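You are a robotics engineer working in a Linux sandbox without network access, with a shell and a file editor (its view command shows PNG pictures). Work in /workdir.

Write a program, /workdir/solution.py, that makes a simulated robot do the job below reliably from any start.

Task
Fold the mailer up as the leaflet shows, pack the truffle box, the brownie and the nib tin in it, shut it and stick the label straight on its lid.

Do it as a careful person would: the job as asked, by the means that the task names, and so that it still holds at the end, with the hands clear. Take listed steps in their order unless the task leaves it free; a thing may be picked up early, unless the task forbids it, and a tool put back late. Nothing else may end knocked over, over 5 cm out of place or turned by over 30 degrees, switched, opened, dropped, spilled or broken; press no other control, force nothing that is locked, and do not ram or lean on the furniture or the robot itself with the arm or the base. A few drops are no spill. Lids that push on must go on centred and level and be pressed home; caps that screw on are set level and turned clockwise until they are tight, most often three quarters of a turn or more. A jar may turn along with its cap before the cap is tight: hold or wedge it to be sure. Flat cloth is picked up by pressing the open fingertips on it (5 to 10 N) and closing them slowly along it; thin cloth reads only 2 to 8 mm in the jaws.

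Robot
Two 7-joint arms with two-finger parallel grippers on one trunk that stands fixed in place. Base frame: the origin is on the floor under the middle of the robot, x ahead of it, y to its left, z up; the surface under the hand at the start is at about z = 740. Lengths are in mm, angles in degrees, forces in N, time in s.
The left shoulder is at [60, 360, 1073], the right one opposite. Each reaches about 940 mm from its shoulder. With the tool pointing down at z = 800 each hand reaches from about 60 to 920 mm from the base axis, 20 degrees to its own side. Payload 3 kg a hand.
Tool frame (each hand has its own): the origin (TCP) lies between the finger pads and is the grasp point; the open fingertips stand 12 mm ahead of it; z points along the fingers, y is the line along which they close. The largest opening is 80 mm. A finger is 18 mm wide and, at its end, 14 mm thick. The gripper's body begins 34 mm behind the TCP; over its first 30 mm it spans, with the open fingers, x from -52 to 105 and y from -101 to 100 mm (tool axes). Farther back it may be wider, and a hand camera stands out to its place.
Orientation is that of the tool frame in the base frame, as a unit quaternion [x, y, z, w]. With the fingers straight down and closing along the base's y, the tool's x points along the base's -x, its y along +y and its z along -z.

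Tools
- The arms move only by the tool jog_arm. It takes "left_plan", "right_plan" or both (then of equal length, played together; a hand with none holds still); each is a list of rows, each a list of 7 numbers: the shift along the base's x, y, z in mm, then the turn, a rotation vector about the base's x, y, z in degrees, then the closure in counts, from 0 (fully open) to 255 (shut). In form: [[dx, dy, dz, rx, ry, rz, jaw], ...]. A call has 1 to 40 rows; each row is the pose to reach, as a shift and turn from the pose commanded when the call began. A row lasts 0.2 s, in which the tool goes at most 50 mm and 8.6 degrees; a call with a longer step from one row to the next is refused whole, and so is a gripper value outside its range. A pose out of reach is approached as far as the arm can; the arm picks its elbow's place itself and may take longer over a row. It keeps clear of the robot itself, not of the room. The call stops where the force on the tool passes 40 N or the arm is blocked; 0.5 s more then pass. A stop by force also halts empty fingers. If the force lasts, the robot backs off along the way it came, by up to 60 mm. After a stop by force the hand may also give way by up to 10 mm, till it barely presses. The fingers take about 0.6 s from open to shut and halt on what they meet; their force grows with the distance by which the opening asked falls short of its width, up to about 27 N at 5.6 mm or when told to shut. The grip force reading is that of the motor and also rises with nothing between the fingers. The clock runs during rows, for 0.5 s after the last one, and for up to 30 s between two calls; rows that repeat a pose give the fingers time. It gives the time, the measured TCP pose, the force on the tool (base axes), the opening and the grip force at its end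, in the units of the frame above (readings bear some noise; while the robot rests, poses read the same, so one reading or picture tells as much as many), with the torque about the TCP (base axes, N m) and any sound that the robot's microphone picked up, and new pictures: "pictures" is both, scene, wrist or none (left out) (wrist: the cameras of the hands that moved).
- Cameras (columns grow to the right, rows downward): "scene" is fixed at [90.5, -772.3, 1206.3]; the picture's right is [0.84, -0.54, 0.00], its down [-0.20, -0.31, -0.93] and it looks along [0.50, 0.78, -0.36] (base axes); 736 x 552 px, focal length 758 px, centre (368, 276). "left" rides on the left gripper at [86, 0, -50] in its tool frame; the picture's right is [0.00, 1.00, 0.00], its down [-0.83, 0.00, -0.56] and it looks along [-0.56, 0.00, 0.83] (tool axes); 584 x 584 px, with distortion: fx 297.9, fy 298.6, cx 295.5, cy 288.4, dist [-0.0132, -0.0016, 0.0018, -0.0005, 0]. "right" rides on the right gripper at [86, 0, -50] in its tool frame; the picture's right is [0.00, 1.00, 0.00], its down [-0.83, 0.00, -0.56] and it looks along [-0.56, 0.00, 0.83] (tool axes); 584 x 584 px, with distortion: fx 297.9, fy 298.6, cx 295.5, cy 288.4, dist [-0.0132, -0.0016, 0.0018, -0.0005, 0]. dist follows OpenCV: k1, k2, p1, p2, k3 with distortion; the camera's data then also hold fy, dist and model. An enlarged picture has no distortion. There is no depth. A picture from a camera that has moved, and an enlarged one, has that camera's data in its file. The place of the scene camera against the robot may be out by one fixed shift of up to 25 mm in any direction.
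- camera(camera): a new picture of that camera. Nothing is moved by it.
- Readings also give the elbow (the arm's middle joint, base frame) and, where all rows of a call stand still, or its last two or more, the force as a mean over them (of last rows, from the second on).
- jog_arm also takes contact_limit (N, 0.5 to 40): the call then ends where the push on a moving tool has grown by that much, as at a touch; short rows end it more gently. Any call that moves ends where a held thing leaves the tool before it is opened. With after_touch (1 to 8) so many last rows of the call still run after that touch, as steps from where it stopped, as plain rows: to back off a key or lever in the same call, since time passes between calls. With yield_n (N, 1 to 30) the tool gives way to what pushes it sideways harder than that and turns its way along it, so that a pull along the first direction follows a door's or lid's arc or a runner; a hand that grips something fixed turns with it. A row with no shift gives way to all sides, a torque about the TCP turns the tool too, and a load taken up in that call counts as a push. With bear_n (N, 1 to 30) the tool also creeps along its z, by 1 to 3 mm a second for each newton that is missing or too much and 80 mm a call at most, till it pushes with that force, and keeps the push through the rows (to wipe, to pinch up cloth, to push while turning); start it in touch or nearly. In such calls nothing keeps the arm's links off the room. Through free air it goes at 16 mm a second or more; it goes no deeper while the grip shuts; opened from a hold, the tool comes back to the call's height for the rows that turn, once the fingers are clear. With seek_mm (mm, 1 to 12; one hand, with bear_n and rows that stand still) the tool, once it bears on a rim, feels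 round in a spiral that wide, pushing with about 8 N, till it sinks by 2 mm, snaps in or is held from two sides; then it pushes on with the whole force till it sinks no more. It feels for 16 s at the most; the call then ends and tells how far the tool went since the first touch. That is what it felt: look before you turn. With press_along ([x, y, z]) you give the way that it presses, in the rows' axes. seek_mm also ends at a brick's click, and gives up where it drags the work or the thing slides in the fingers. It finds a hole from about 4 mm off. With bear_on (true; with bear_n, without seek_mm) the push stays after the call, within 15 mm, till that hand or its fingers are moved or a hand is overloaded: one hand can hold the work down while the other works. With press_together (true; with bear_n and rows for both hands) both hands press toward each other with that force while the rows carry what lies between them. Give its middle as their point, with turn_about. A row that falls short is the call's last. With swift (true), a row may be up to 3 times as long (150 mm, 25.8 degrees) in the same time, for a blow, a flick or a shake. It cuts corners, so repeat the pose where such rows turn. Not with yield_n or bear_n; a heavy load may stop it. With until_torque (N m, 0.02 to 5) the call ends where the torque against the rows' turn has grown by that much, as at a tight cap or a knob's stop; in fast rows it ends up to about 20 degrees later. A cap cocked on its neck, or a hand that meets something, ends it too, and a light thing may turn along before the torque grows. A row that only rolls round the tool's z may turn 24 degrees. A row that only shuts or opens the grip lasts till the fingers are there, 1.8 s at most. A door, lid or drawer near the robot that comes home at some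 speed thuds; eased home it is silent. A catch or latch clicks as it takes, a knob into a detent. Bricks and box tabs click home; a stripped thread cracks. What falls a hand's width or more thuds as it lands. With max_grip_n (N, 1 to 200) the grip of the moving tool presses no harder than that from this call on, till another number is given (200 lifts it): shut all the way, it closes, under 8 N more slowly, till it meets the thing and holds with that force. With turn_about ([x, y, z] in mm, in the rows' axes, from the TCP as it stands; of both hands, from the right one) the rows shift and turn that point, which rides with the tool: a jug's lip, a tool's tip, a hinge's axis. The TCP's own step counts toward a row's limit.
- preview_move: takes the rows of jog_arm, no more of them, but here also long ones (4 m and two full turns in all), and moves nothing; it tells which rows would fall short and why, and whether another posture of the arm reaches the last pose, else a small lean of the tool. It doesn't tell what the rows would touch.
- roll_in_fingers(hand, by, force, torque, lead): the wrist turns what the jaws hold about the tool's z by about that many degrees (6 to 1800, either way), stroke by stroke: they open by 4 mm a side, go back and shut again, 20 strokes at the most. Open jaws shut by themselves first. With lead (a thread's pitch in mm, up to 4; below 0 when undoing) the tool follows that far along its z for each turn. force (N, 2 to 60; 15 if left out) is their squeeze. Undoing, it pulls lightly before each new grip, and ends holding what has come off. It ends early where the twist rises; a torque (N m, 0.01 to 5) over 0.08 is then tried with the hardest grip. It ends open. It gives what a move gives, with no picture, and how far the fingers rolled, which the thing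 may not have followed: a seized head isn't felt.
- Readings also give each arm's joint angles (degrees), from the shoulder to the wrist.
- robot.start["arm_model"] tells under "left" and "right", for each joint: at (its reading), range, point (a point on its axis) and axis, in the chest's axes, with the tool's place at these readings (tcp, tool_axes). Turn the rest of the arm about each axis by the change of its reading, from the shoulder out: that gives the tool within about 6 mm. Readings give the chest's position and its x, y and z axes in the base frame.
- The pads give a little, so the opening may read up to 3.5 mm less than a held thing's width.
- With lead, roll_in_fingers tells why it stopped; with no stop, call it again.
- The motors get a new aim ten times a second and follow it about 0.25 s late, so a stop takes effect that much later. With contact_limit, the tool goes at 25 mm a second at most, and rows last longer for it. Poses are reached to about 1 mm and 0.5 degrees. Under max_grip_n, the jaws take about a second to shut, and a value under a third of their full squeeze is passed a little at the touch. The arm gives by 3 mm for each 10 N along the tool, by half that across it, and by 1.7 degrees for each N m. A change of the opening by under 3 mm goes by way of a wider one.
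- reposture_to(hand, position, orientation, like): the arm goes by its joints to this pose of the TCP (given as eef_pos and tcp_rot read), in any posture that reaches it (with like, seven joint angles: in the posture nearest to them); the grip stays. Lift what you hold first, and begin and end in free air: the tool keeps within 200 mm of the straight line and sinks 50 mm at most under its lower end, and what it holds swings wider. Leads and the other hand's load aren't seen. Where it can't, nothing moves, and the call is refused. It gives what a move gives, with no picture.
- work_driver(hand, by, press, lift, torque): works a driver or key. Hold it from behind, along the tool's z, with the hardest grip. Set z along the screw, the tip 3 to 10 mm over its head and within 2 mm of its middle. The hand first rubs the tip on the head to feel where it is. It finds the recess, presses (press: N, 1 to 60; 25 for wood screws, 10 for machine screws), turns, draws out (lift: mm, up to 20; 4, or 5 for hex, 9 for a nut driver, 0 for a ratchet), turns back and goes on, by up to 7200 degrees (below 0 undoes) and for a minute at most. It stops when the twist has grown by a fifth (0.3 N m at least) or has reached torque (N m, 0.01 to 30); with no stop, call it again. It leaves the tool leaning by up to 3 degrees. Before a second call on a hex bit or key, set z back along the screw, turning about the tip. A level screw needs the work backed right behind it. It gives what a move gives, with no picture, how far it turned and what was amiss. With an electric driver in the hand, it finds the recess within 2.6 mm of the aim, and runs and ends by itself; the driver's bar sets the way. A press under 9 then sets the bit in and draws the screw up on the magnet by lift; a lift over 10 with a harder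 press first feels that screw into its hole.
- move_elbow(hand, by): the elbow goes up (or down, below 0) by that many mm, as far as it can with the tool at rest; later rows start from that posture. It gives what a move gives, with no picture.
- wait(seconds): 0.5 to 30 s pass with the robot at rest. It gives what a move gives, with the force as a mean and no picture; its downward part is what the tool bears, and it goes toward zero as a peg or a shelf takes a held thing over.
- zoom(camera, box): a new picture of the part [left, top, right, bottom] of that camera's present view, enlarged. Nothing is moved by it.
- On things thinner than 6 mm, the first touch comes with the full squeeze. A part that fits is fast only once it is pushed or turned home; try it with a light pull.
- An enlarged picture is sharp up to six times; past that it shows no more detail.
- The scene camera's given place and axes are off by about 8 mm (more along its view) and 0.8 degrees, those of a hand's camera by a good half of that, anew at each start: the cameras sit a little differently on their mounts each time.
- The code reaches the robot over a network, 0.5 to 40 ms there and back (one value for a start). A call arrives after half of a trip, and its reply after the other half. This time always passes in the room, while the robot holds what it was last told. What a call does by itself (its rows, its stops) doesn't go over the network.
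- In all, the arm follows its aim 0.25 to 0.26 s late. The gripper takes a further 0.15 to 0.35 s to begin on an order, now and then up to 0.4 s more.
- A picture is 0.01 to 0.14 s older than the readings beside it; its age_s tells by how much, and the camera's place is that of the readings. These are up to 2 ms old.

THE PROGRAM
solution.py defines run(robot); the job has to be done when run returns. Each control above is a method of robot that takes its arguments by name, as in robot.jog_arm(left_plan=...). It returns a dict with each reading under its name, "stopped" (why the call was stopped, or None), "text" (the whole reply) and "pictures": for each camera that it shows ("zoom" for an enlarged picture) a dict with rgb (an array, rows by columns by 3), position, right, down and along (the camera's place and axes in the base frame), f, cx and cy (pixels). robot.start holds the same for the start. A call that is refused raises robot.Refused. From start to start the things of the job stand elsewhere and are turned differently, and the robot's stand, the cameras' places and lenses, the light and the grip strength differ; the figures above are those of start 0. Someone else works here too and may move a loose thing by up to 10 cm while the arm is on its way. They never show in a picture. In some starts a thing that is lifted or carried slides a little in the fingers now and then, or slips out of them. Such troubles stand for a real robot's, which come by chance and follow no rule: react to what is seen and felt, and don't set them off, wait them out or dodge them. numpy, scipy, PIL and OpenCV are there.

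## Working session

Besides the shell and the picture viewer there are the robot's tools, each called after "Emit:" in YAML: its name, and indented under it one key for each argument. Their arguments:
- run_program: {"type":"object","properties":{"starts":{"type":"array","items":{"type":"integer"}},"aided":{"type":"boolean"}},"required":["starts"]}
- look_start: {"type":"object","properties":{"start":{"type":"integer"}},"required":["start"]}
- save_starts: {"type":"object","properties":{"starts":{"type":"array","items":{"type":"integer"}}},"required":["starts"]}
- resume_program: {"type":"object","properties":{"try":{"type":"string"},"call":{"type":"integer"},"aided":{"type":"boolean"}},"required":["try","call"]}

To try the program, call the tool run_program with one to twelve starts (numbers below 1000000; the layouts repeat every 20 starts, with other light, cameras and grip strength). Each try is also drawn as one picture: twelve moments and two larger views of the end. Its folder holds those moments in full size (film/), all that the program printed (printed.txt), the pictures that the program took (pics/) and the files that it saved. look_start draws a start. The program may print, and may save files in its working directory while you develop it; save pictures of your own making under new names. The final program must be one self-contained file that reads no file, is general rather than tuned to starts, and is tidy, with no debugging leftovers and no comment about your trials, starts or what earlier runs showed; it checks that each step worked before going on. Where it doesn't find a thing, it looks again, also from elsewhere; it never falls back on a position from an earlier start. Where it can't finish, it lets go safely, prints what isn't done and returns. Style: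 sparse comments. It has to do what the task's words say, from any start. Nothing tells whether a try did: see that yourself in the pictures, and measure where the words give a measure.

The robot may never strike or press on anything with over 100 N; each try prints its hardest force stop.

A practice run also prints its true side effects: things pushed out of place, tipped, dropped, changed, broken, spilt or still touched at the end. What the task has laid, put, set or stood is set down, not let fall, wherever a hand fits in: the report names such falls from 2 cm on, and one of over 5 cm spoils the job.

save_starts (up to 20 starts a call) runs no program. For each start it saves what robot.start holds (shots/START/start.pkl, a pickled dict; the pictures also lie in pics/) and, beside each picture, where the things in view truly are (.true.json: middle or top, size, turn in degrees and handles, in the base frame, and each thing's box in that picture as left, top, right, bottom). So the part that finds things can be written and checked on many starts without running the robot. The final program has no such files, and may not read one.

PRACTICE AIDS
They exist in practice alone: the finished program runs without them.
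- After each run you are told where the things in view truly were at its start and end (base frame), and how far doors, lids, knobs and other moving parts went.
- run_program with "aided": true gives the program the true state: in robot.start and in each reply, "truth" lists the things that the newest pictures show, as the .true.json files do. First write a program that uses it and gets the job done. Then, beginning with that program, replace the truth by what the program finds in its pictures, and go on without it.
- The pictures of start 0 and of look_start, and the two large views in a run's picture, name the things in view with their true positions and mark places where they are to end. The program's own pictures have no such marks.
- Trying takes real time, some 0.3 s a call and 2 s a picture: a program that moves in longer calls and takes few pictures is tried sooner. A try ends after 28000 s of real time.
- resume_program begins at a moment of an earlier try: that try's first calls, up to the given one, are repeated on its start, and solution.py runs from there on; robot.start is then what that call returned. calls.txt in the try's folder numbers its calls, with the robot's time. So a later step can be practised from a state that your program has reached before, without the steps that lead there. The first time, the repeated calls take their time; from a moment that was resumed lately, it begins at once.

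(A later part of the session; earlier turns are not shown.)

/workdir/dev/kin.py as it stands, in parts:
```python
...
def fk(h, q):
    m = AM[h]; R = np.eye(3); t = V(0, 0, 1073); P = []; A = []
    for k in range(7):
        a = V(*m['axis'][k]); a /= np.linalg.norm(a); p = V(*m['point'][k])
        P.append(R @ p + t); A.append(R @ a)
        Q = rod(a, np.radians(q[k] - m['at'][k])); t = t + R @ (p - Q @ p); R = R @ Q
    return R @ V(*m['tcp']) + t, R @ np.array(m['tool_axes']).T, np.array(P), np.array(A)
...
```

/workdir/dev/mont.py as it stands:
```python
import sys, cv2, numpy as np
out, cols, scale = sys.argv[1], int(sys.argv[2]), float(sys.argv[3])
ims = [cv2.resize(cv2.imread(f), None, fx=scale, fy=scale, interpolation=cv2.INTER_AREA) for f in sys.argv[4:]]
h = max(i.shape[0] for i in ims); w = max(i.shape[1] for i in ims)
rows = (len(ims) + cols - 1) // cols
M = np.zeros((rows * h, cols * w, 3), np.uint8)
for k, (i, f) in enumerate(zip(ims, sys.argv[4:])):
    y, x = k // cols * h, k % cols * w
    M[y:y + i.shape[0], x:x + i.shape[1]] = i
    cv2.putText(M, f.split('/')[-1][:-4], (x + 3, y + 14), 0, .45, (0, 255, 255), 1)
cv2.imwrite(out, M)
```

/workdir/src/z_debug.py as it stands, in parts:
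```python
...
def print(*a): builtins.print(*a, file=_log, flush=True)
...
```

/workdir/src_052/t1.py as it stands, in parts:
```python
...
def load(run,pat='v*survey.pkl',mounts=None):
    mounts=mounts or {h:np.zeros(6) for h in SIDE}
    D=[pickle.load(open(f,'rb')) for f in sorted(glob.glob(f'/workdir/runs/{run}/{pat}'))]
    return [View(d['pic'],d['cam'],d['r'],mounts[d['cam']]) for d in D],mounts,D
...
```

Emit:
run_program:
  starts: [184,189,192,165]
  aided: true

```text
start 184: the program ran to its end; ended at 644 s after 387 calls; force stops 1, the hardest at 40 N; side effects: none; picture: runs/056_start184/film.png
truly, at the start (base frame, mm): mailer middle [585.0, -106.0, 741.0], turned 34.0 degrees; truffle box middle [623.0, 248.0, 770.0], turned 138.0 degrees; mailer inside top [583.0, -103.0, 743.0], turned 34.0 degrees; brownie middle [561.0, 305.0, 761.0], turned 141.0 degrees; nib tin middle [500.0, 360.0, 763.0], turned -132.0 degrees; label middle [617.0, -383.0, 815.0], turned -89.0 degrees; small beech board middle [561.0, 305.0, 746.0], turned -132.0 degrees; label feeder middle [660.0, -383.0, 777.0], turned -89.0 degrees; mailer left front ear middle [533.0, -244.0, 741.0], turned to -0.0 degrees (shut 90.0, open 0.0); mailer front wall middle [634.0, -178.0, 741.0], turned to 0.0 degrees (shut 90.0, open 0.0); mailer right lid wing middle [580.0, 99.0, 741.0], turned to 0.0 degrees (shut 90.0, open 0.0); mailer left outer wall middle [478.0, -178.0, 741.0], turned to -0.0 degrees (shut 90.0, open 0.0); mailer tuck flap middle [444.0, 105.0, 741.0], turned to -0.0 degrees (shut 90.0, open 0.0); mailer left wall top middle [450.0, -197.0, 741.0], turned to 0.0 degrees (shut 90.0, open 0.0); mailer left inner wall middle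 [422.0, -215.0, 741.0], turned to 0.0 degrees (shut 90.0, open 0.0); mailer right front ear middle [733.0, -110.0, 741.0], turned to -0.0 degrees (shut 90.0, open 0.0)
truly, at the end (base frame, mm): mailer middle [445.0, 1.0, 741.0], turned -93.0 degrees; label middle [447.0, -19.0, 802.0], turned -90.0 degrees; mailer right wall top middle [441.0, -94.0, 803.0], turned to 89.4 degrees (shut 90.0, open 0.0); mailer left wall top middle [450.0, 96.0, 803.0], turned to 87.4 degrees (shut 90.0, open 0.0); mailer right outer wall middle [441.0, -97.0, 772.0], turned to 89.5 degrees (shut 90.0, open 0.0); mailer right front ear middle [409.0, -92.0, 771.0], turned to 89.5 degrees (shut 90.0, open 0.0); mailer right inner wall middle [441.0, -90.0, 773.0], turned to 90.0 degrees (shut 90.0, open 0.0); mailer right lid wing middle [442.0, -84.0, 778.0], turned to 93.5 degrees (shut 90.0, open 0.0); mailer left outer wall middle [450.0, 100.0, 772.0], turned to 89.5 degrees (shut 90.0, open 0.0); mailer left front ear middle [418.0, 98.0, 771.0], turned to 89.5 degrees (shut 90.0, open 0.0); mailer left lid wing middle [450.0, 87.0, 778.0], turned to 93.4 degrees (shut 90.0, open 0.0); mailer left inner wall middle [449.0, 92.0, 773.0], turned to 92.0 degrees (shut 90.0, open 0.0); small beech board middle [561.0, 305.0, 746.0], turned -132.0 degrees; mailer lid middle [446.0, 1.0, 800.0], turned to 91.3 degrees (shut 90.0, open 0.0); label feeder middle [660.0, -382.0, 777.0], turned -89.0 degrees; mailer front wall middle [388.0, 4.0, 772.0], turned to 89.0 degrees (shut 90.0, open 0.0)
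truly, parts that move: mailer left front ear turns from 90 (shut) to 0 (open) degrees: -0 at the start, -5.1 to 172 on the way, 89.5 at the end; mailer front wall turns from 90 (shut) to 0 (open) degrees: 0 at the start, 0 to 137.3 on the way, 89 at the end; mailer right lid wing turns from 90 (shut) to 0 (open) degrees: 0 at the start, -5.3 to 172 on the way, 93.5 at the end; mailer left outer wall turns from 90 (shut) to 0 (open) degrees: -0 at the start, -0.1 to 90.5 on the way, 89.5 at the end; mailer tuck flap turns from 90 (shut) to 0 (open) degrees: -0 at the start, -0.3 to 114.7 on the way, 88.3 at the end; mailer left wall top turns from 90 (shut) to 0 (open) degrees: 0 at the start, -0.3 to 87.8 on the way, 87.4 at the end; mailer left inner wall turns from 90 (shut) to 0 (open) degrees: 0 at the start, 0 to 110.6 on the way, 92 at the end; mailer right front ear turns from 90 (shut) to 0 (open) degrees: -0 at the start, -5.1 to 172 on the way, 89.5 at the end

start 189: the program ran to its end; ended at 677 s after 410 calls; force stops 3, the hardest at 40 N; side effects: nib tin was let fall 2 cm into its place; picture: runs/056_start189/film.png
truly, at the start (base frame, mm): mailer middle [471.0, 13.0, 742.0], turned -110.0 degrees; truffle box middle [432.0, 288.0, 770.0], turned 14.0 degrees; brownie middle [515.0, 308.0, 761.0], turned 17.0 degrees; nib tin middle [595.0, 327.0, 763.0], turned 104.0 degrees; label middle [517.0, -383.0, 815.0], turned -75.0 degrees; small beech board middle [515.0, 308.0, 746.0], turned 104.0 degrees; mailer right lid wing middle [596.0, -149.0, 742.0], turned to 0.0 degrees (shut 90.0, open 0.0); mailer leaflet middle [853.0, -62.0, 873.0], turned -107.0 degrees; mailer tuck flap middle [710.0, -74.0, 742.0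], turned to 0.0 degrees (shut 90.0, open 0.0); mailer lid middle [633.0, -46.0, 742.0], turned to 0.0 degrees (shut 90.0, open 0.0); mailer right back ear middle [511.0, -129.0, 742.0], turned to -0.0 degrees (shut 90.0, open 0.0); mailer left inner wall middle [538.0, 197.0, 742.0], turned to -0.0 degrees (shut 90.0, open 0.0); mailer back wall middle [553.0, -17.0, 742.0], turned to -0.0 degrees (shut 90.0, open 0.0); mailer left wall top middle [527.0, 166.0, 742.0], turned to -0.0 degrees (shut 90.0, open 0.0); mailer left lid wing middle [671.0, 57.0, 742.0], turned to 0.0 degrees (shut 90.0, open 0.0); label feeder middle [558.0, -372.0, 777.0], turned -75.0 degrees
truly, at the end (base frame, mm): label middle [419.0, 31.0, 802.0], turned -97.0 degrees; mailer left wall top middle [441.0, 147.0, 803.0], turned to 89.9 degrees (shut 90.0, open 0.0); mailer right wall top middle [404.0, -39.0, 803.0], turned to 89.1 degrees (shut 90.0, open 0.0); small beech board middle [515.0, 308.0, 746.0], turned 104.0 degrees; mailer right outer wall middle [404.0, -43.0, 772.0], turned to 89.5 degrees (shut 90.0, open 0.0); mailer left outer wall middle [442.0, 151.0, 772.0], turned to 89.5 degrees (shut 90.0, open 0.0); mailer right inner wall middle [405.0, -36.0, 773.0], turned to 90.2 degrees (shut 90.0, open 0.0); mailer left front ear middle [410.0, 154.0, 771.0], turned to 89.5 degrees (shut 90.0, open 0.0); label feeder middle [558.0, -372.0, 777.0], turned -75.0 degrees; mailer right lid wing middle [407.0, -30.0, 778.0], turned to 93.7 degrees (shut 90.0, open 0.0); mailer left lid wing middle [440.0, 138.0, 778.0], turned to 93.4 degrees (shut 90.0, open 0.0); mailer left inner wall middle [441.0, 144.0, 773.0], turned to 89.4 degrees (shut 90.0, open 0.0); mailer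 right front ear middle [373.0, -33.0, 771.0], turned to 89.5 degrees (shut 90.0, open 0.0); mailer lid middle [423.0, 54.0, 800.0], turned to 91.2 degrees (shut 90.0, open 0.0); mailer back wall middle [478.0, 43.0, 772.0], turned to 91.2 degrees (shut 90.0, open 0.0); mailer front wall middle [367.0, 65.0, 772.0], turned to 88.4 degrees (shut 90.0, open 0.0)
truly, parts that move: mailer right lid wing turns from 90 (shut) to 0 (open) degrees: 0 at the start, -3.7 to 172 on the way, 93.7 at the end; mailer tuck flap turns from 90 (shut) to 0 (open) degrees: 0 at the start, -0.3 to 113.6 on the way, 88.3 at the end; mailer lid turns from 90 (shut) to 0 (open) degrees: 0 at the start, -2.2 to 91.3 on the way, 91.2 at the end; mailer right back ear turns from 90 (shut) to 0 (open) degrees: -0 at the start, -40.7 to 172 on the way, 89.5 at the end; mailer left inner wall turns from 90 (shut) to 0 (open) degrees: -0 at the start, -0.1 to 102.9 on the way, 89.4 at the end; mailer back wall turns from 90 (shut) to 0 (open) degrees: -0 at the start, -0 to 151.5 on the way, 91.2 at the end; mailer left wall top turns from 90 (shut) to 0 (open) degrees: -0 at the start, -0.4 to 91.7 on the way, 89.9 at the end; mailer left lid wing turns from 90 (shut) to 0 (open) degrees: 0 at the start, 0 to 172 on the way, 93.4 at the end

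start 192: the program ran to its end; ended at 593 s after 355 calls; force stops 1, the hardest at 40 N; side effects: none; picture: runs/056_start192/film.png
truly, at the start (base frame, mm): mailer middle [420.0, -2.0, 741.0], turned -55.0 degrees; truffle box middle [535.0, 454.0, 770.0], turned -101.0 degrees; mailer inside top [423.0, 0.0, 743.0], turned -55.0 degrees; brownie middle [520.0, 371.0, 761.0], turned -98.0 degrees; nib tin middle [505.0, 290.0, 763.0], turned -11.0 degrees; label middle [553.0, -292.0, 815.0], turned -118.0 degrees; mailer right wall top middle [514.0, -135.0, 741.0], turned to 0.0 degrees (shut 90.0, open 0.0); mailer right outer wall middle [494.0, -107.0, 741.0], turned to -0.0 degrees (shut 90.0, open 0.0); mailer right inner wall middle [533.0, -162.0, 741.0], turned to 0.0 degrees (shut 90.0, open 0.0); mailer right front ear middle [419.0, -149.0, 741.0], turned to -0.0 degrees (shut 90.0, open 0.0); mailer right back ear middle [559.0, -50.0, 741.0], turned to 0.0 degrees (shut 90.0, open 0.0); label feeder middle [592.0, -312.0, 777.0], turned -118.0 degrees; mailer front wall middle [349.0, -52.0, 741.0], turned to 0.0 degrees (shut 90.0, open 0.0); small beech board middle [520.0, 371.0, 746.0], turned -11.0 degrees; mailer back wall middle [491.0, 49.0, 741.0], turned to -0.0 degrees (shut 90.0, open 0.0); mailer right lid wing middle [624.0, 9.0, 741.0], turned to 0.0 degrees (shut 90.0, open 0.0)
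truly, at the end (base frame, mm): mailer middle [328.0, -41.0, 741.0], turned -98.0 degrees; truffle box middle [537.0, 453.0, 770.0], turned -101.0 degrees; mailer inside top [332.0, -42.0, 743.0], turned -98.0 degrees; brownie middle [334.0, -21.0, 752.0], turned -97.0 degrees; nib tin middle [505.0, 290.0, 763.0], turned -11.0 degrees; label middle [553.0, -292.0, 815.0], turned -118.0 degrees; mailer right lid wing middle [377.0, -159.0, 858.0], turned to 1.1 degrees (shut 90.0, open 0.0); mailer left lid wing middle [408.0, 58.0, 858.0], turned to 1.4 degrees (shut 90.0, open 0.0); mailer tuck flap middle [399.0, -51.0, 939.0], turned to -0.1 degrees (shut 90.0, open 0.0); mailer left wall top middle [341.0, 53.0, 803.0], turned to 89.1 degrees (shut 90.0, open 0.0); mailer lid middle [393.0, -50.0, 857.0], turned to 0.9 degrees (shut 90.0, open 0.0); mailer right wall top middle [314.0, -135.0, 803.0], turned to 89.3 degrees (shut 90.0, open 0.0); mailer left outer wall middle [341.0, 56.0, 772.0], turned to 89.5 degrees (shut 90.0, open 0.0); mailer left inner wall middle [340.0, 49.0, 773.0], turned to 90.3 degrees (shut 90.0, open 0.0); mailer right back ear middle [348.0, -140.0, 773.0], turned to 89.6 degrees (shut 90.0, open 0.0); mailer right outer wall middle [314.0, -139.0, 772.0], turned to 89.5 degrees (shut 90.0, open 0.0)
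truly, parts that move: mailer right wall top turns from 90 (shut) to 0 (open) degrees: 0 at the start, 0 to 94.3 on the way, 89.3 at the end; mailer right outer wall turns from 90 (shut) to 0 (open) degrees: -0 at the start, -0 to 90.5 on the way, 89.5 at the end; mailer right inner wall turns from 90 (shut) to 0 (open) degrees: 0 at the start, -0.1 to 109.8 on the way, 90 at the end; mailer right front ear turns from 90 (shut) to 0 (open) degrees: -0 at the start, -5.6 to 172 on the way, 89.5 at the end; mailer right back ear turns from 90 (shut) to 0 (open) degrees: 0 at the start, -36.6 to 172 on the way, 89.6 at the end; mailer front wall turns from 90 (shut) to 0 (open) degrees: 0 at the start, 0 to 137.6 on the way, 89.8 at the end; mailer back wall turns from 90 (shut) to 0 (open) degrees: -0 at the start, -0 to 150.5 on the way, 85 at the end; mailer right lid wing turns from 90 (shut) to 0 (open) degrees: 0 at the start, -0.7 to 11.1 on the way, 1.1 at the end

start 165: the program ran to its end; ended at 571 s after 320 calls; force stops 1, the hardest at 40 N; side effects: none; picture: runs/056_start165/film.png
truly, at the start (base frame, mm): mailer middle [419.0, -48.0, 741.0], turned -77.0 degrees; truffle box middle [597.0, 241.0, 770.0], turned 164.0 degrees; mailer inside top [422.0, -47.0, 743.0], turned -77.0 degrees; brownie middle [515.0, 264.0, 761.0], turned 167.0 degrees; nib tin middle [436.0, 287.0, 763.0], turned -106.0 degrees; label middle [540.0, -391.0, 815.0], turned -95.0 degrees; small beech board middle [515.0, 264.0, 746.0], turned -106.0 degrees; mailer left lid wing middle [562.0, 98.0, 741.0], turned to 0.0 degrees (shut 90.0, open 0.0); mailer left back ear middle [475.0, 88.0, 741.0], turned to 0.0 degrees (shut 90.0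, open 0.0); mailer left inner wall middle [374.0, 143.0, 741.0], turned to 0.0 degrees (shut 90.0, open 0.0); mailer left wall top middle [382.0, 110.0, 741.0], turned to 0.0 degrees (shut 90.0, open 0.0); mailer right lid wing middle [612.0, -115.0, 741.0], turned to 0.0 degrees (shut 90.0, open 0.0); mailer left outer wall middle [389.0, 78.0, 741.0], turned to -0.0 degrees (shut 90.0, open 0.0); mailer right back ear middle [529.0, -145.0, 741.0], turned to 0.0 degrees (shut 90.0, open 0.0); mailer leaflet middle [845.0, -105.0, 873.0], turned -108.0 degrees; mailer lid middle [587.0, -9.0, 741.0], turned to -0.0 degrees (shut 90.0, open 0.0)
truly, at the end (base frame, mm): mailer middle [380.0, -60.0, 741.0], turned -91.0 degrees; truffle box middle [597.0, 240.0, 770.0], turned 164.0 degrees; mailer inside top [384.0, -60.0, 743.0], turned -91.0 degrees; brownie middle [387.0, -47.0, 752.0], turned -91.0 degrees; nib tin middle [436.0, 287.0, 763.0], turned -106.0 degrees; label middle [540.0, -391.0, 815.0], turned -95.0 degrees; mailer left lid wing middle [443.0, 49.0, 858.0], turned to 1.5 degrees (shut 90.0, open 0.0); mailer right lid wing middle [440.0, -170.0, 858.0], turned to 1.4 degrees (shut 90.0, open 0.0); mailer tuck flap middle [444.0, -61.0, 939.0], turned to 0.2 degrees (shut 90.0, open 0.0); mailer left wall top middle [380.0, 35.0, 803.0], turned to 89.2 degrees (shut 90.0, open 0.0); mailer right wall top middle [379.0, -155.0, 803.0], turned to 89.1 degrees (shut 90.0, open 0.0); mailer lid middle [442.0, -61.0, 857.0], turned to 2.2 degrees (shut 90.0, open 0.0); mailer left outer wall middle [381.0, 39.0, 772.0], turned to 89.5 degrees (shut 90.0, open 0.0); mailer right outer wall middle [379.0, -159.0, 772.0], turned to 89.5 degrees (shut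 90.0, open 0.0); mailer left back ear middle [414.0, 35.0, 772.0], turned to 89.5 degrees (shut 90.0, open 0.0); mailer right back ear middle [412.0, -155.0, 772.0], turned to 89.6 degrees (shut 90.0, open 0.0)
truly, parts that move: mailer left lid wing turns from 90 (shut) to 0 (open) degrees: 0 at the start, 0 to 7.6 on the way, 1.5 at the end; mailer left back ear turns from 90 (shut) to 0 (open) degrees: 0 at the start, -34.8 to 172 on the way, 89.5 at the end; mailer left inner wall turns from 90 (shut) to 0 (open) degrees: 0 at the start, 0 to 109.5 on the way, 90.1 at the end; mailer left wall top turns from 90 (shut) to 0 (open) degrees: 0 at the start, -4 to 98.7 on the way, 89.2 at the end; mailer right lid wing turns from 90 (shut) to 0 (open) degrees: 0 at the start, -0.2 to 11.3 on the way, 1.4 at the end; mailer left outer wall turns from 90 (shut) to 0 (open) degrees: -0 at the start, -1.1 to 90.5 on the way, 89.5 at the end; mailer right back ear turns from 90 (shut) to 0 (open) degrees: 0 at the start, -65.3 to 172 on the way, 89.6 at the end; mailer lid turns from 90 (shut) to 0 (open) degrees: -0 at the start, -2 to 13.3 on the way, 2.2 at the end
```

```bash
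cd /workdir; ./S 056 190 22; grep -h 'fit label' runs/056*/log.txt | cut -c1-150; grep -c elbow runs/056*/log.txt
```

```text
## runs/056_start165
39] lift_front+21 (l[1 1 1]) r Fro=4 maile[413 -50 741 7 0] !!STOP row 3 (left hand): F40
TROUBLE pack the brownie: the mailer is not seen as expected
271] set_down+16 l w=39.6 box[384 -14 778 -1 0] !!STOP row 13 (left hand): the force on the tool changed by as much as was asked
TROUBLE pack the truffle box: the truffle box does not go in
276] park+3 l w=39.6 r box[396 136 1014 88 54] !!LEAN the left forearm leant on something, up to 49 N !!STOP row 23 (left hand): the arm was blocked (forearm on something outside)
Could not look at the mailer: row 23 (left hand): the arm was blocked (forearm on something outside)
282] set_down+16 l w=39.6 box[383 -15 779 -1 0] !!STOP row 13 (left hand): the force on the tool changed by as much as was asked
TROUBLE pack the truffle box: the truffle box does not go in
287] park+3 l w=39.6 r box[395 107 1013 75 44] !!LEAN the left forearm leant on something, up to 80 N !!STOP row 20 (left hand): the arm was blocked (forearm on something outside)
Could not look at the mailer: row 20 (left hand): the arm was blocked (forearm on something outside)
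293] set_down+16 l w=39.6 box[383 -14 779 -1 0] !!STOP row 13 (left hand): the force on the tool changed by as much as was asked
TROUBLE pack the truffle box: the truffle box does not go in
298] park+3 l w=39.6 r box[394 90 1014 67 38] !!LEAN the left forearm leant on something, up to 46 N !!STOP row 18 (left hand): the arm was blocked (forearm on something outside)
Could not look at the mailer: row 18 (left hand): the arm was blocked (forearm on something outside)
304] set_down+16 l w=39.6 box[383 -15 778 -1 1] !!STOP row 13 (left hand): the force on the tool changed by as much as was asked
TROUBLE pack the truffle box: the truffle box does not go in
309] park+3 l w=39.6 r box[393 81 1015 62 36] !!LEAN the left forearm leant on something, up to 28 N !!STOP row 17 (left hand): the arm was blocked (forearm on something outside)
Could not look at the mailer: row 17 (left hand): the arm was blocked (forearm on something outside)
310] put_back+4 l w=39.6 box[596 242 820 -106 1] !!LEAN the left forearm leant on something, up to 14 N
312] put_back+5 l w=39.6 box[597 240 770 -106 0] !!STOP row 11 (left hand): the force on the tool changed by as much as was asked
END t=571 bro[ 7 13 12]0 tru[212 304 30]75 nib[ 50 348 23]-15 lab[ 166 -328 75]-4 Lid=2 Tuc=0 lInn=90 rInn=90
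## runs/056_start184
56] lift_front+21 (l[0 1 6]) r Bac=3 maile[479 -22 745 10 3] !!STOP row 3 (left hand): F40
END t=644 bro[ 4 0 12]1 tru[ 4 45 21]0 nib[ 1 -40 14]-42 lab[ 3 -20 62]3 Lid=91 Tuc=88 lInn=92 rInn=90
## runs/056_start189
38] lift_front+21 (l[0 1 2]) r Fro=4 maile[400 -44 741 7 0] !!STOP row 3 (left hand): F40
56] lift_front+21 (l[0 1 1]) r Fro=7 maile[406 -44 742 7 0] !!STOP row 2 (left hand): F40
70] lift_front+15 (l[0 -1 3]) r !!STOP row 5 (right hand): F40
310] set_down+16 l w=44.5 tin[420 12 774 -179 0] !!STOP row 12 (left hand): the force on the tool changed by as much as was asked
END t=677 bro[ 5 -1 12]-3 tru[ 4 42 21]-2 nib[ 4 -42 14]12 lab[ 0 -23 62]4 Lid=91 Tuc=88 lInn=89 rInn=90
## runs/056_start192
61] fold_front+21 l !!STOP row 2 (left hand): F40
TROUBLE fold the front wall: row 2 (left hand): F40
251] set_down+16 l w=28.3 brown[345 49 805 -2 0] !!STOP row 5 (left hand): the force on the tool changed by as much as was asked
TROUBLE pack the brownie: the brownie does not go in
256] park+3 l w=28.3 r brown[354 98 1017 19 13] !!LEAN the left forearm leant on something, up to 28 N !!STOP row 9 (left hand): the arm was blocked (forearm on something outside)
Could not look at the mailer: row 9 (left hand): the arm was blocked (forearm on something outside)
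262] set_down+16 l w=28.3 brown[342 49 805 -3 0] !!STOP row 5 (left hand): the force on the tool changed by as much as was asked
TROUBLE pack the brownie: the brownie does not go in
296] set_down+16 l w=39.3 box[338 3 779 -8 0] !!STOP row 12 (left hand): the force on the tool changed by as much as was asked
TROUBLE pack the truffle box: the truffle box does not go in
309] set_down+16 l w=39.3 box[338 1 779 -8 0] !!STOP row 13 (left hand): the force on the tool changed by as much as was asked
TROUBLE pack the truffle box: the truffle box does not go in
322] set_down+16 l w=39.3 box[338 2 778 -8 0] !!STOP row 13 (left hand): the force on the tool changed by as much as was asked
TROUBLE pack the truffle box: the truffle box does not go in
336] set_down+16 l w=39.3 box[338 1 778 -9 0] !!STOP row 12 (left hand): the force on the tool changed by as much as was asked
TROUBLE pack the truffle box: the truffle box does not go in
346] put_back+5 l w=39.3 box[537 453 770 -11 0] !!STOP row 11 (left hand): the force on the tool changed by as much as was asked
END t=593 bro[ 3 21 12]1 tru[138 518 30]-3 nib[129 352 23]87 lab[ 258 -217 75]-20 Lid=1 Tuc=-0 lInn=90 rInn=90
 fit label find+5 0.94/88 [541. -390. -4.] err[0.7 0.7 1.4]
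 fit label find+5 0.99/109 [617. -382. 1.] err[0.2 0.9 -0.2]
 fit label peel_label+6 0.98/54 [619. -382. 1.] err[2.3 0.9 -0.1]
 fit label aim_label+8 0.82/38 [445. 45. -0.] err[-0.8 1.6 -2.2] z26.0 tilt-38/41
 fit label smooth_label+7 1.00/108 [450. -19. 0.] err[3.1 -0.5 0. ] z1.8 tilt-2/2
 fit label find+5 0.87/77 [517. -383. 15.] err[0.2 0.3 -0. ]
 fit label peel_label+6 0.98/54 [518. -382. 15.] err[0.9 0.7 0. ]
 fit label aim_label+8 0.79/38 [426. 89. -8.] err[-1.3 1.3 -2.5] z25.5 tilt-38/41
 fit label smooth_label+7 0.88/108 [420. 30. -7.] err[1. -0.6 -0. ] z1.8 tilt-2/2
 fit label find+5 0.94/136 [553. -291. -28.] err[0.3 1. 0.5]
runs/056_start165/log.txt:8
runs/056_start184/log.txt:0
runs/056_start189/log.txt:16
runs/056_start192/log.txt:22
```

```bash
cd /workdir; ./L 056_start165 '=== pack the brownie' 'TROUBLE.*truffle\|Trouble.*truffle' 240 | head -60; grep -h place runs/056_start165/log.txt runs/056_start192/log.txt; echo;  ./L 056_start192 '=== pack the brownie' 'Trouble.*truffle' 240 | head -90
```

```text
=== pack the brownie call 224 t=377
 fit brownie pick_up+9 1.00/46 [515. 261. 77.] err[-0.3 -2.6 0. ]
 elbow left [-27. 19. 34. 142. -26. 24. -73.] [ 234. 392. 1347.]
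229] pick_up+8 move_elbow
 fit brownie pick_up+9 0.98/46 [515. 261. 77.] err[-0.2 -2.5 -0.1]
234] pick_up+22 l w=27.2
235] pick_up+24 l w=27.2 brown[515 264 806 -103 0]
236] set_down+6 l w=27.2 r maile[381 -51 741 0 0] brown[364 -1 823 5 0]
 set_down+7 0.08/142 [382. -2. 5.] err[1.3 48.5 4.6] !!ERR
 set_down+7 0.35/133 [387. -3. 2.] err[5.6 48.2 2.1] !!ERR Fro=83/90 Bac=88/86 lfEar=90/90 lbEar=110/90 lOut=119/90 lTop=90/89 lInn=90/90 rfEar=66/90 rbEar=66/90 rOut=58/90 rTop=117/89 rInn=117/90
 set_down+7 0.28/223 [405. -65. -18.] err[24.2 -13.5 -17.8] !!ERR Fro=78/90 Bac=92/86 lfEar=90/90 lbEar=90/90 lOut=82/90 lTop=98/89 lInn=90/90 rfEar=90/90 rbEar=90/90 rOut=84/90 rTop=90/89 rInn=90/90
TROUBLE pack the brownie: the mailer is not seen as expected
238] clear_hands+11 l w=27.2 brown[364 -1 934 5 0]
242] park+3 l w=27.2 r brown[422 202 1023 95 55]
 clear_hands+14 0.73/476 [388. -42. 0.] err[6.5 8.9 0.3] !!ERR Fro=84/90 Bac=93/86 Lid=-5/2 lfEar=98/90 lbEar=100/90 lOut=99/90 lTop=107/89 lInn=106/90 rfEar=70/90 rbEar=71/90 rOut=81/90 rTop=108/89 rInn=87/90
=== pack the brownie call 244 t=420
245] set_down+6 l w=27.2 r maile[379 -60 741 -1 0] brown[366 -41 824 1 1]
 set_down+7 0.69/124 [385. -48. -1.] err[5.8 12.3 -0.2] !!ERR Bac=92/86 Lid=-5/2 lfEar=98/90 lbEar=101/90 lOut=103/90 lTop=107/89 lInn=106/90 rfEar=70/90 rbEar=70/90 rOut=82/90 rTop=110/89
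 fit brownie set_down+11 0.79/24 [367. -38. -0.] err[1. 2.9 -1.4] z0.7 tilt3/1
249] set_down+15 l w=27.2 brown[387 -46 821 -1 1]
250] set_down+16 l w=27.2 brown[387 -47 762 -1 1]
251] set_down+20 l brown[387 -47 752 -1 0]
 fit brownie set_down+22 1.00/46 [388. -47. -1.] err[1.3 -0.1 0.4]
 set_down+23 0.71/146 [382. -56. -1.] err[2.6 4. -0. ] !!ERR Lid=-2/2 lfEar=98/90 lbEar=101/90 lOut=103/90 lTop=107/89 lInn=106/90 rfEar=70/90 rbEar=71/90 rOut=83/90 rTop=106/89 rInn=85/90
=== pack the truffle box call 255 t=439
 fit truffle box pick_up+9 1.00/46 [597. 238. 74.] err[-0.4 -2.8 0.1]
 fit truffle box pick_up+9 1.00/46 [596. 238. 74.] err[-0.6 -2.9 0.1]
264] pick_up+22 l w=39.6
265] pick_up+24 l w=39.6 box[598 240 815 -106 0]
266] set_down+6 l w=39.6 r box[361 -9 834 -1 0]
 set_down+7 0.85/186 [380. -60. -1.] err[1.2 0.3 0.1] lfEar=98/90 lbEar=101/90 lOut=94/90 lTop=107/89 lInn=106/90 rfEar=71/90 rbEar=71/90 rOut=85/90 rTop=104/89 rInn=83/90
 fit truffle box set_down+11 0.82/45 [364. -11. -1.] err[3.1 -1.5 0.1] z-1.5 tilt-1/0
270] set_down+15 l w=39.6 box[383 -13 831 -1 0]
271] set_down+16 l w=39.6 box[384 -14 778 -1 0] !!STOP row 13 (left hand): the force on the tool changed by as much as was asked; the commanded pose now l [380. -14. 795.] [50. 22. -1. 138. 1. 20. 48.]
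TROUBLE pack the truffle box: the truffle box does not go in
   place [376 -36  -5] edge 232 card 21 hand (25, 4) reach 318 595
   place drag [419. -49.  13.] [376. -36.  -5.] ('l', array([ 87., 122.]), 1, 24) ('r', array([   0., -110.]), -1, 63)
   place [ 472 -156   -5] edge 232 card 14 hand (26, 9) reach 265 553
   place [448  60   5] edge 232 card 28 hand (23, 5) reach 273 504
   place [388   0   5] edge 232 card 100 hand (19, 7) reach 282 436 shun -7
   place [401 -12   5] edge 281 card 34 hand (24, 3) reach 300 581
   place drag [419.  -3.  35.] [401. -12.   5.] ('l', array([ 87., 122.]), 1, 29) ('r', array([   0., -110.]), -1, 31)
   place [ 485 -108  -10] edge 281 card 14 hand (20, 9) reach 280 574
   place [461 132 -15] edge 281 card 12 hand (25, 5) reach 274 479
   place [353  48   0] edge 281 card 107 hand (25, 7) reach 281 387 shun -8

=== pack the brownie call 233 t=385
 fit brownie pick_up+9 1.00/46 [521. 370. -8.] err[1.4 -0.6 0.1]
 fit brownie pick_up+9 0.80/46 [521. 371. -8.] err[1. -0.4 0.2]
242] pick_up+22 l w=28.3
243] pick_up+24 l w=28.3 brown[520 371 807 -8 0]
244] set_down+6 l w=28.3 r maile[334 -19 741 -6 0] brown[332 49 824 0 0]
 elbow left [-67. -14. 122. 153. 32. 23. 27.] [ 78. 224. 1368.]
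245] set_down+6 move_elbow
 set_down+7 0.45/233 [342. 48. -3.] err[8. 67.5 3.5] !!ERR
 fit brownie set_down+11 0.50/28 [326. 48. -2.] err[-5.8 -2.1 -2.5] !!ERR z5.3 tilt6/0
249] set_down+15 l w=28.3 brown[345 50 820 -2 0]
 elbow left [-84. -12. 136. 152. 23. 21. 29.] [ 104. 232. 1372.]
250] set_down+15 move_elbow
251] set_down+16 l w=28.3 brown[345 49 805 -2 0] !!STOP row 5 (left hand): the force on the tool changed by as much as was asked; the commanded pose now li [341. 49. 816.] [-87. -15. 141. 151. 30. 20. 24.]
TROUBLE pack the brownie: the brownie does not go in
252] clear_hands+11 l w=28.3 brown[343 50 914 -2 0]
256] park+3 l w=28.3 r brown[354 98 1017 19 13] !!LEAN the left forearm leant on something, up to 28 N !!STOP row 9 (left hand): the arm was blocked (forearm on something outside); the commanded pose is now th [351. 100. 1028.] [-101. 37. 1
Could not look at the mailer: row 9 (left hand): the arm was blocked (forearm on something outside); the commanded pose is now the measured one
=== pack the brownie call 256 t=420
257] set_down+6 l w=28.3 r brown[320 50 824 -2 0]
 set_down+7 0.38/229 [339. 46. -3.] err[5.2 64.8 3.1] !!ERR
 set_down+7 0.46/203 [340. 49. -3.] err[5.8 67.9 3.1] !!ERR Fro=90/90 Bac=85/85 lfEar=90/90 lbEar=90/90 lOut=74/90 lTop=66/89 lInn=90/90 rfEar=66/90 rbEar=66/90 rOut=73/90 rTop=109/89 rInn=109/90
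 fit brownie set_down+11 0.52/27 [314. 48. -3.] err[-5.8 -1.9 -1.2] !!ERR z5.7 tilt6/0
261] set_down+15 l w=28.3 brown[342 50 819 -3 0]
262] set_down+16 l w=28.3 brown[342 49 805 -3 0] !!STOP row 5 (left hand): the force on the tool changed by as much as was asked; the commanded pose now li [338. 50. 816.] [4. 15. 39. 151. -29. 19. 66.]
TROUBLE pack the brownie: the brownie does not go in
263] clear_hands+11 l w=28.3 brown[343 50 915 -3 0]
267] park+3 l w=28.3 r brown[385 251 1021 87 55]
 clear_hands+14 0.37/671 [337. 17. -6.] err[2.8 36. 0.3] !!ERR lfEar=90/90 lOut=74/90 lTop=66/89 lInn=90/90 rfEar=54/90 rbEar=65/90 rOut=78/90 rTop=112/89 rInn=113/90
 clear_hands+14 0.39/654 [335. 12. -5.] err[0.9 30.8 0.8] !!ERR Fro=93/90 Bac=87/85 lfEar=90/90 lbEar=94/90 lOut=98/90 lTop=66/89 lInn=90/90 rfEar=44/90 rbEar=66/90 rOut=54/90 rTop=113/89 rInn=105/90
 clear_hands+14 0.76/782 [333. -20. -6.] err[-1. -1.3 0.5] Fro=92/90 Bac=85/85 lfEar=106/90 lbEar=81/90 lOut=91/90 lTop=93/89 lInn=95/90 rfEar=84/90 rbEar=84/90 rOut=92/90 rTop=81/89 rInn=105/90
=== pack the brownie call 269 t=438
270] set_down+6 l w=28.3 r maile[327 -41 741 -8 0] brown[312 -19 822 -5 0]
 set_down+7 0.51/230 [331. -23. -7.] err[3.6 17.6 0.8] !!ERR lfEar=106/90 lbEar=82/90 lInn=95/90 rfEar=84/90 rbEar=84/90 rTop=81/89 rInn=105/90
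 fit brownie set_down+11 0.76/29 [307. -21. -7.] err[-5.2 -2.6 -2. ] !!ERR z5.1 tilt5/0
274] set_down+15 l w=28.3 brown[334 -23 819 -7 0]
275] set_down+16 l w=28.3 brown[333 -21 760 -7 0]
276] set_down+20 l brown[333 -21 752 -7 0]
 fit brownie set_down+22 0.87/46 [335. -22. -7.] err[1.9 -0.7 -0.2]
 set_down+23 0.63/249 [329. -37. -8.] err[2. 3.8 0.2] !!ERR lfEar=106/90 lbEar=81/90 lOut=94/90 lInn=95/90 rfEar=84/90 rbEar=84/90 rTop=81/89 rInn=105/90
=== pack the truffle box call 280 t=462
 fit truffle box pick_up+9 1.00/46 [537. 454. -11.] err[2. -0.2 0.1]
 fit truffle box pick_up+9 1.00/46 [537. 454. -11.] err[1.6 -0. 0. ]
289] pick_up+22 l w=39.3
290] pick_up+24 l w=39.3 box[536 455 816 -11 0]
291] set_down+6 l w=39.3 r box[314 11 833 -8 0]
 set_down+7 0.90/247 [328. -43. -8.] err[0.9 -1.9 -0.1] lfEar=106/90 lbEar=81/90 lOut=94/90 lInn=95/90 rfEar=84/90 rbEar=83/90 rTop=82/89 rInn=106/90
 fit truffle box set_down+11 0.59/46 [313. 7. -8.] err[-0.6 -4.4 -0.1] !!ERR z0.9 tilt1/0
295] set_down+15 l w=39.3 box[339 3 829 -8 0]
296] set_down+16 l w=39.3 box[338 3 779 -8 0] !!STOP row 12 (left hand): the force on the tool changed by as much as was asked; the commanded pose now l [333. 4. 795.] [32. 19. 17. 146. -19. 17. 58.]
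TROUBLE pack the truffle box: the truffle box does not go in
```

```bash
cd /workdir; for s in 165 189 192; do grep -A1 'elbow left\|elbow right' runs/056_start$s/log.txt | grep -v '^--' | paste - - | sed -E 's/ +/ /g; s/move_elbow.*//' | cut -c1-120; echo; done; grep -h LEAN runs/056_start1{65,92}/log.txt | sed -E 's/.*measured one//' | cut -c1-200; python3 -c "
import pickle; m=pickle.load(open('shots/0/start.pkl','rb'))['arm_model']['left']; print(m['range'], m['at']); print(m['point'])"
```

```text
 elbow right [ 51. 21. -43. 124. 52. 48. 65.] [ 210. -264. 1346.]	[67] raise_lid+4 
 elbow right [ 27. 36. -11. 107. 47. 39. 74.] [ 292. -261. 1282.]	[76] raise_lid+15 
 elbow left [-27. 19. 34. 142. -26. 24. -73.] [ 234. 392. 1347.]	[229] pick_up+8 
 elbow left [ 30. 23. -17. 127. 13. 31. -102.] [ 243. 282. 1332.]	[311] put_back+4 

 elbow left [ 24. 38. 17. 101. 18. 81. 30.] [ 284. 230. 1273.]	[24] fold_front+6 
 elbow right [123. -11. -99. 154. 71. 31. 42.] [ 166. -376. 1378.]	[149] fold_back+27 
 elbow right [ 34. -10. -26. 151. -7. 38. 7.] [ 92. -379. 1398.]	[155] fold_back+32 
 elbow right [ 33. 27. -15. 131. 97. 61. 27.] [ 252. -263. 1318.]	[227] fold_ears+14 
 elbow left [ 16. 14. 10. 150. 82. 24. -144.] [ 206. 306. 1358.]	[232] raise_flap+17 
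 elbow left [ 15. 40. -15. 117. 83. 90. 23.] [ 317. 310. 1266.]	[325] squeeze_flap+6 
 elbow right [ 27. 23. -19. 157. 109. 90. 4.] [ 244. -297. 1335.]	[335] leave_rim+2 
 elbow right [ -4. 27. -22. 128. 56. 76. -70.] [ 270. -404. 1320.]	[375] peel_label+15 

 elbow right [ 159. 6. -117. 155. -69. 10. 99.] [ 88. -293. 1392.]	[68] clear_hands+11 
 elbow right [ 134. 16. -137. 144. 63. 83. 43.] [ 81. -300. 1394.]	[70] park+3 
 elbow right [ 150. 17. -114. 159. 30. 32. -1.] [ 44. -262. 1387.]	[74] fold_front+3 
 elbow right [ 81. 5. -23. 159. 7. 16. 41.] [ 109. -264. 1382.]	[76] fold_front+6 
 elbow right [ 48. 22. -36. 120. 50. 48. 68.] [ 216. -256. 1342.]	[81] raise_lid+4 
 elbow right [ 39. 40. -21. 101. 53. 44. 73.] [ 280. -214. 1265.]	[90] raise_lid+15 
 elbow left [-67. -14. 122. 153. 32. 23. 27.] [ 78. 224. 1368.]	[245] set_down+6 
 elbow left [-84. -12. 136. 152. 23. 21. 29.] [ 104. 232. 1372.]	[250] set_down+15 
 elbow left [ 32. -28. -20. 160. 57. 58. 58.] [ 6. 428. 1388.]	[328] park+3 
 elbow left [ 32. -28. -21. 160. 57. 58. 58.] [ 6. 425. 1387.]	[342] park+3 
 elbow left [ 16. -27. -6. 160. 62. 64. 54.] [ -5. 385. 1394.]	[353] park+3 

[276] park+3 l w=39.6 r box[396 136 1014 88 54] !!LEAN the left forearm leant on something, up to 49 N !!STOP stopped in row 23 (left hand): the arm was blocked (forearm on something outside); the com
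[287] park+3 l w=39.6 r box[395 107 1013 75 44] !!LEAN the left forearm leant on something, up to 80 N !!STOP stopped in row 20 (left hand): the arm was blocked (forearm on something outside); the com
[298] park+3 l w=39.6 r box[394 90 1014 67 38] !!LEAN the left forearm leant on something, up to 46 N !!STOP stopped in row 18 (left hand): the arm was blocked (forearm on something outside); the comm
[309] park+3 l w=39.6 r box[393 81 1015 62 36] !!LEAN the left forearm leant on something, up to 28 N !!STOP stopped in row 17 (left hand): the arm was blocked (forearm on something outside); the comm
[310] put_back+4 l w=39.6 box[596 242 820 -106 1] !!LEAN the left forearm leant on something, up to 14 N
[256] park+3 l w=28.3 r brown[354 98 1017 19 13] !!LEAN the left forearm leant on something, up to 28 N !!STOP stopped in row 9 (left hand): the arm was blocked (forearm on something outside); the com
[[-164.0, 164.0], [-99.0, 99.0], [-164.0, 164.0], [6.0, 174.0], [-164.0, 164.0], [-33.0, 179.0], [-209.0, 119.0]] [2.79, -13.3, 4.0, 142.76, 1.19, 50.5, 5.95]
[[60.0, 360.0, 0.0], [60.0, 360.0, 0.0], [-12.6, 363.5, 307.5], [67.1, 353.9, 326.5], [413.9, 316.2, 145.9], [413.9, 316.2, 145.9], [501.4, 307.1, 38.9]]
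```

```bash
cd /workdir; grep -h 'LEAN\|STOP' runs/056_start1{65,92}/log.txt | sed -E 's/!!.*(now th|now l|now li|after the|the com)[a-z ]*//' | cut -c1-200; python3 - <<'E'
import json,glob
f=sorted(glob.glob('/workdir/runs/056_start165/pics/*.json'))[5]; print(f, open(f).read()[:700])
E
```

```text
[39] lift_front+21 (l[1 1 1]) r Fro=4 maile[413 -50 741 7 0] [262. -43. 759.] [77. 21. -24. 155. -49. 1. 111.]
[271] set_down+16 l w=39.6 box[384 -14 778 -1 0] [380. -14. 795.] [50. 22. -1. 138. 1. 20. 48.]
[276] park+3 l w=39.6 r box[396 136 1014 88 54] [396. 148. 1027.] [42. -28. -26. 160. 61. 47. 61.] [397. -269. 1031.] [3. -28. -12. 160. 54. 68. 53.]
[282] set_down+16 l w=39.6 box[383 -15 779 -1 0] [380. -15. 795.] [56. 22. -6. 138. 6. 20. 44.]
[287] park+3 l w=39.6 r box[395 107 1013 75 44] [394. 117. 1027.] [52. -28. -26. 159. 48. 37. 60.] [396. -269. 1030.] [2. -28. -10. 160. 55. 69. 52.]
[293] set_down+16 l w=39.6 box[383 -14 779 -1 0] [380. -14. 796.] [61. 22. -10. 138. 12. 21. 40.]
[298] park+3 l w=39.6 r box[394 90 1014 67 38] [392. 98. 1029.] [58. -28. -27. 158. 38. 33. 63.] [397. -271. 1030.] [0. -27. -10. 159. 55. 70. 52.]
[304] set_down+16 l w=39.6 box[383 -15 778 -1 1] [380. -15. 795.] [65. 23. -14. 138. 14. 21. 39.]
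[309] park+3 l w=39.6 r box[393 81 1015 62 36] [392. 89. 1030.] [66. -29. -34. 157. 28. 31. 67.] [392. -271. 1030.] [-1. -28. -8. 160. 55. 70. 52.]
[310] put_back+4 l w=39.6 box[596 242 820 -106 1] !!LEAN the left forearm leant on something, up to 14 N
[312] put_back+5 l w=39.6 box[597 240 770 -106 0] [598. 243. 787.] [27. 30. -13. 126. 16. 26. -104.]
[61] fold_front+21 l [446. -10. 758.] [23. 48. 12. 99. 24. 72. 29.]
[251] set_down+16 l w=28.3 brown[345 49 805 -2 0] [341. 49. 816.] [-87. -15. 141. 151. 30. 20. 24.]
[256] park+3 l w=28.3 r brown[354 98 1017 19 13] [351. 100. 1028.] [-101. 37. 139. 156. -18. 46. 73.] [406. -161. 1032.] [47. -31. -32. 161. 58. 42. 65.]
[262] set_down+16 l w=28.3 brown[342 49 805 -3 0] [338. 50. 816.] [4. 15. 39. 151. -29. 19. 66.]
[296] set_down+16 l w=39.3 box[338 3 779 -8 0] [333. 4. 795.] [32. 19. 17. 146. -19. 17. 58.]
[309] set_down+16 l w=39.3 box[338 1 779 -8 0] [334. 2. 796.] [39. 19. 11. 145. -11. 17. 53.]
[322] set_down+16 l w=39.3 box[338 2 778 -8 0] [334. 2. 795.] [49. 18. 3. 146. -4. 16. 48.]
[336] set_down+16 l w=39.3 box[338 1 778 -9 0] [334. 2. 794.] [49. 18. 3. 146. -4. 16. 46.]
[346] put_back+5 l w=39.3 box[537 453 770 -11 0] [532. 454. 786.] [13. 24. -20. 139. 25. 20. -40.]
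/workdir/runs/056_start165/pics/006_left.json {"position": [549.8, 339.9, 1156.9], "right": [-0.0019, 1.0, 0.0005], "down": [0.9962, 0.0018, 0.0868], "along": [0.0868, 0.0007, -0.9962], "f": 297.9, "cx": 295.5, "cy": 288.4, "fy": 298.6, "dist": [-0.0132, -0.0016, 0.0018, -0.0005, 0], "model": "radial", "age_s": 0.12}
```

```bash
cd /workdir/dev; python3 - <<'E'
from kin import *
for q in ([42,-28,-26,160,61,47,61],[52,-28,-26,159,48,37,60],[58,-28,-27,158,38,33,63],[66,-29,-34,157,28,31,67],[-101,37,139,156,-18,46,73],[-61,29,56,128,-37,41,21],[86.7,-33.6,-65.1,153.5,-40.9,50.2,55.6],[32,-28,-20,160,57,58,58]):
    t,R,P,A=fk('left',q); print(q, 'tcp',t,'elbow',P[3],'wrist',P[5], 'j3pt', P[2])
E
cd ..; python3 dev/mont.py /tmp/m.png 2 1.0 runs/056_start165/film/00*.png runs/056_start192/film/00*.png runs/056_start165/film/10*.png runs/056_start184/film/00*.png
```

```text
[42, -28, -26, 160, 61, 47, 61] tcp [ 396.  150. 1026.] elbow [  23.  442. 1387.] wrist [ 323.  295. 1181.] j3pt [ -50.  459. 1352.]
[52, -28, -26, 159, 48, 37, 60] tcp [ 392.  119. 1022.] elbow [  37.  448. 1387.] wrist [ 312.  250. 1187.] j3pt [ -31.  477. 1352.]
[58, -28, -27, 158, 38, 33, 63] tcp [ 390.   98. 1028.] elbow [  48.  451. 1387.] wrist [ 305.  227. 1192.] j3pt [ -19.  486. 1352.]
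[66, -29, -34, 157, 28, 31, 67] tcp [ 394.   90. 1032.] elbow [  64.  464. 1383.] wrist [ 310.  224. 1192.] j3pt [  -2.  500. 1349.]
[-101, 37, 139, 156, -18, 46, 73] tcp [ 348.   95. 1029.] elbow [  86.  508. 1363.] wrist [ 299.  213. 1215.] j3pt [  24.  547. 1325.]
[-61, 29, 56, 128, -37, 41, 21] tcp [596. 400. 875.] elbow [ 214.  496. 1327.] wrist [ 513.  433. 1081.] j3pt [ 134.  494. 1349.]
[86.7, -33.6, -65.1, 153.5, -40.9, 50.2, 55.6] tcp [413. 196. 950.] elbow [ 126.  510. 1355.] wrist [ 363.  267. 1157.] j3pt [  50.  535. 1336.]
[32, -28, -20, 160, 57, 58, 58] tcp [ 374.  160. 1029.] elbow [   7.  426. 1388.] wrist [ 324.  312. 1187.] j3pt [ -66.  439. 1352.]
```

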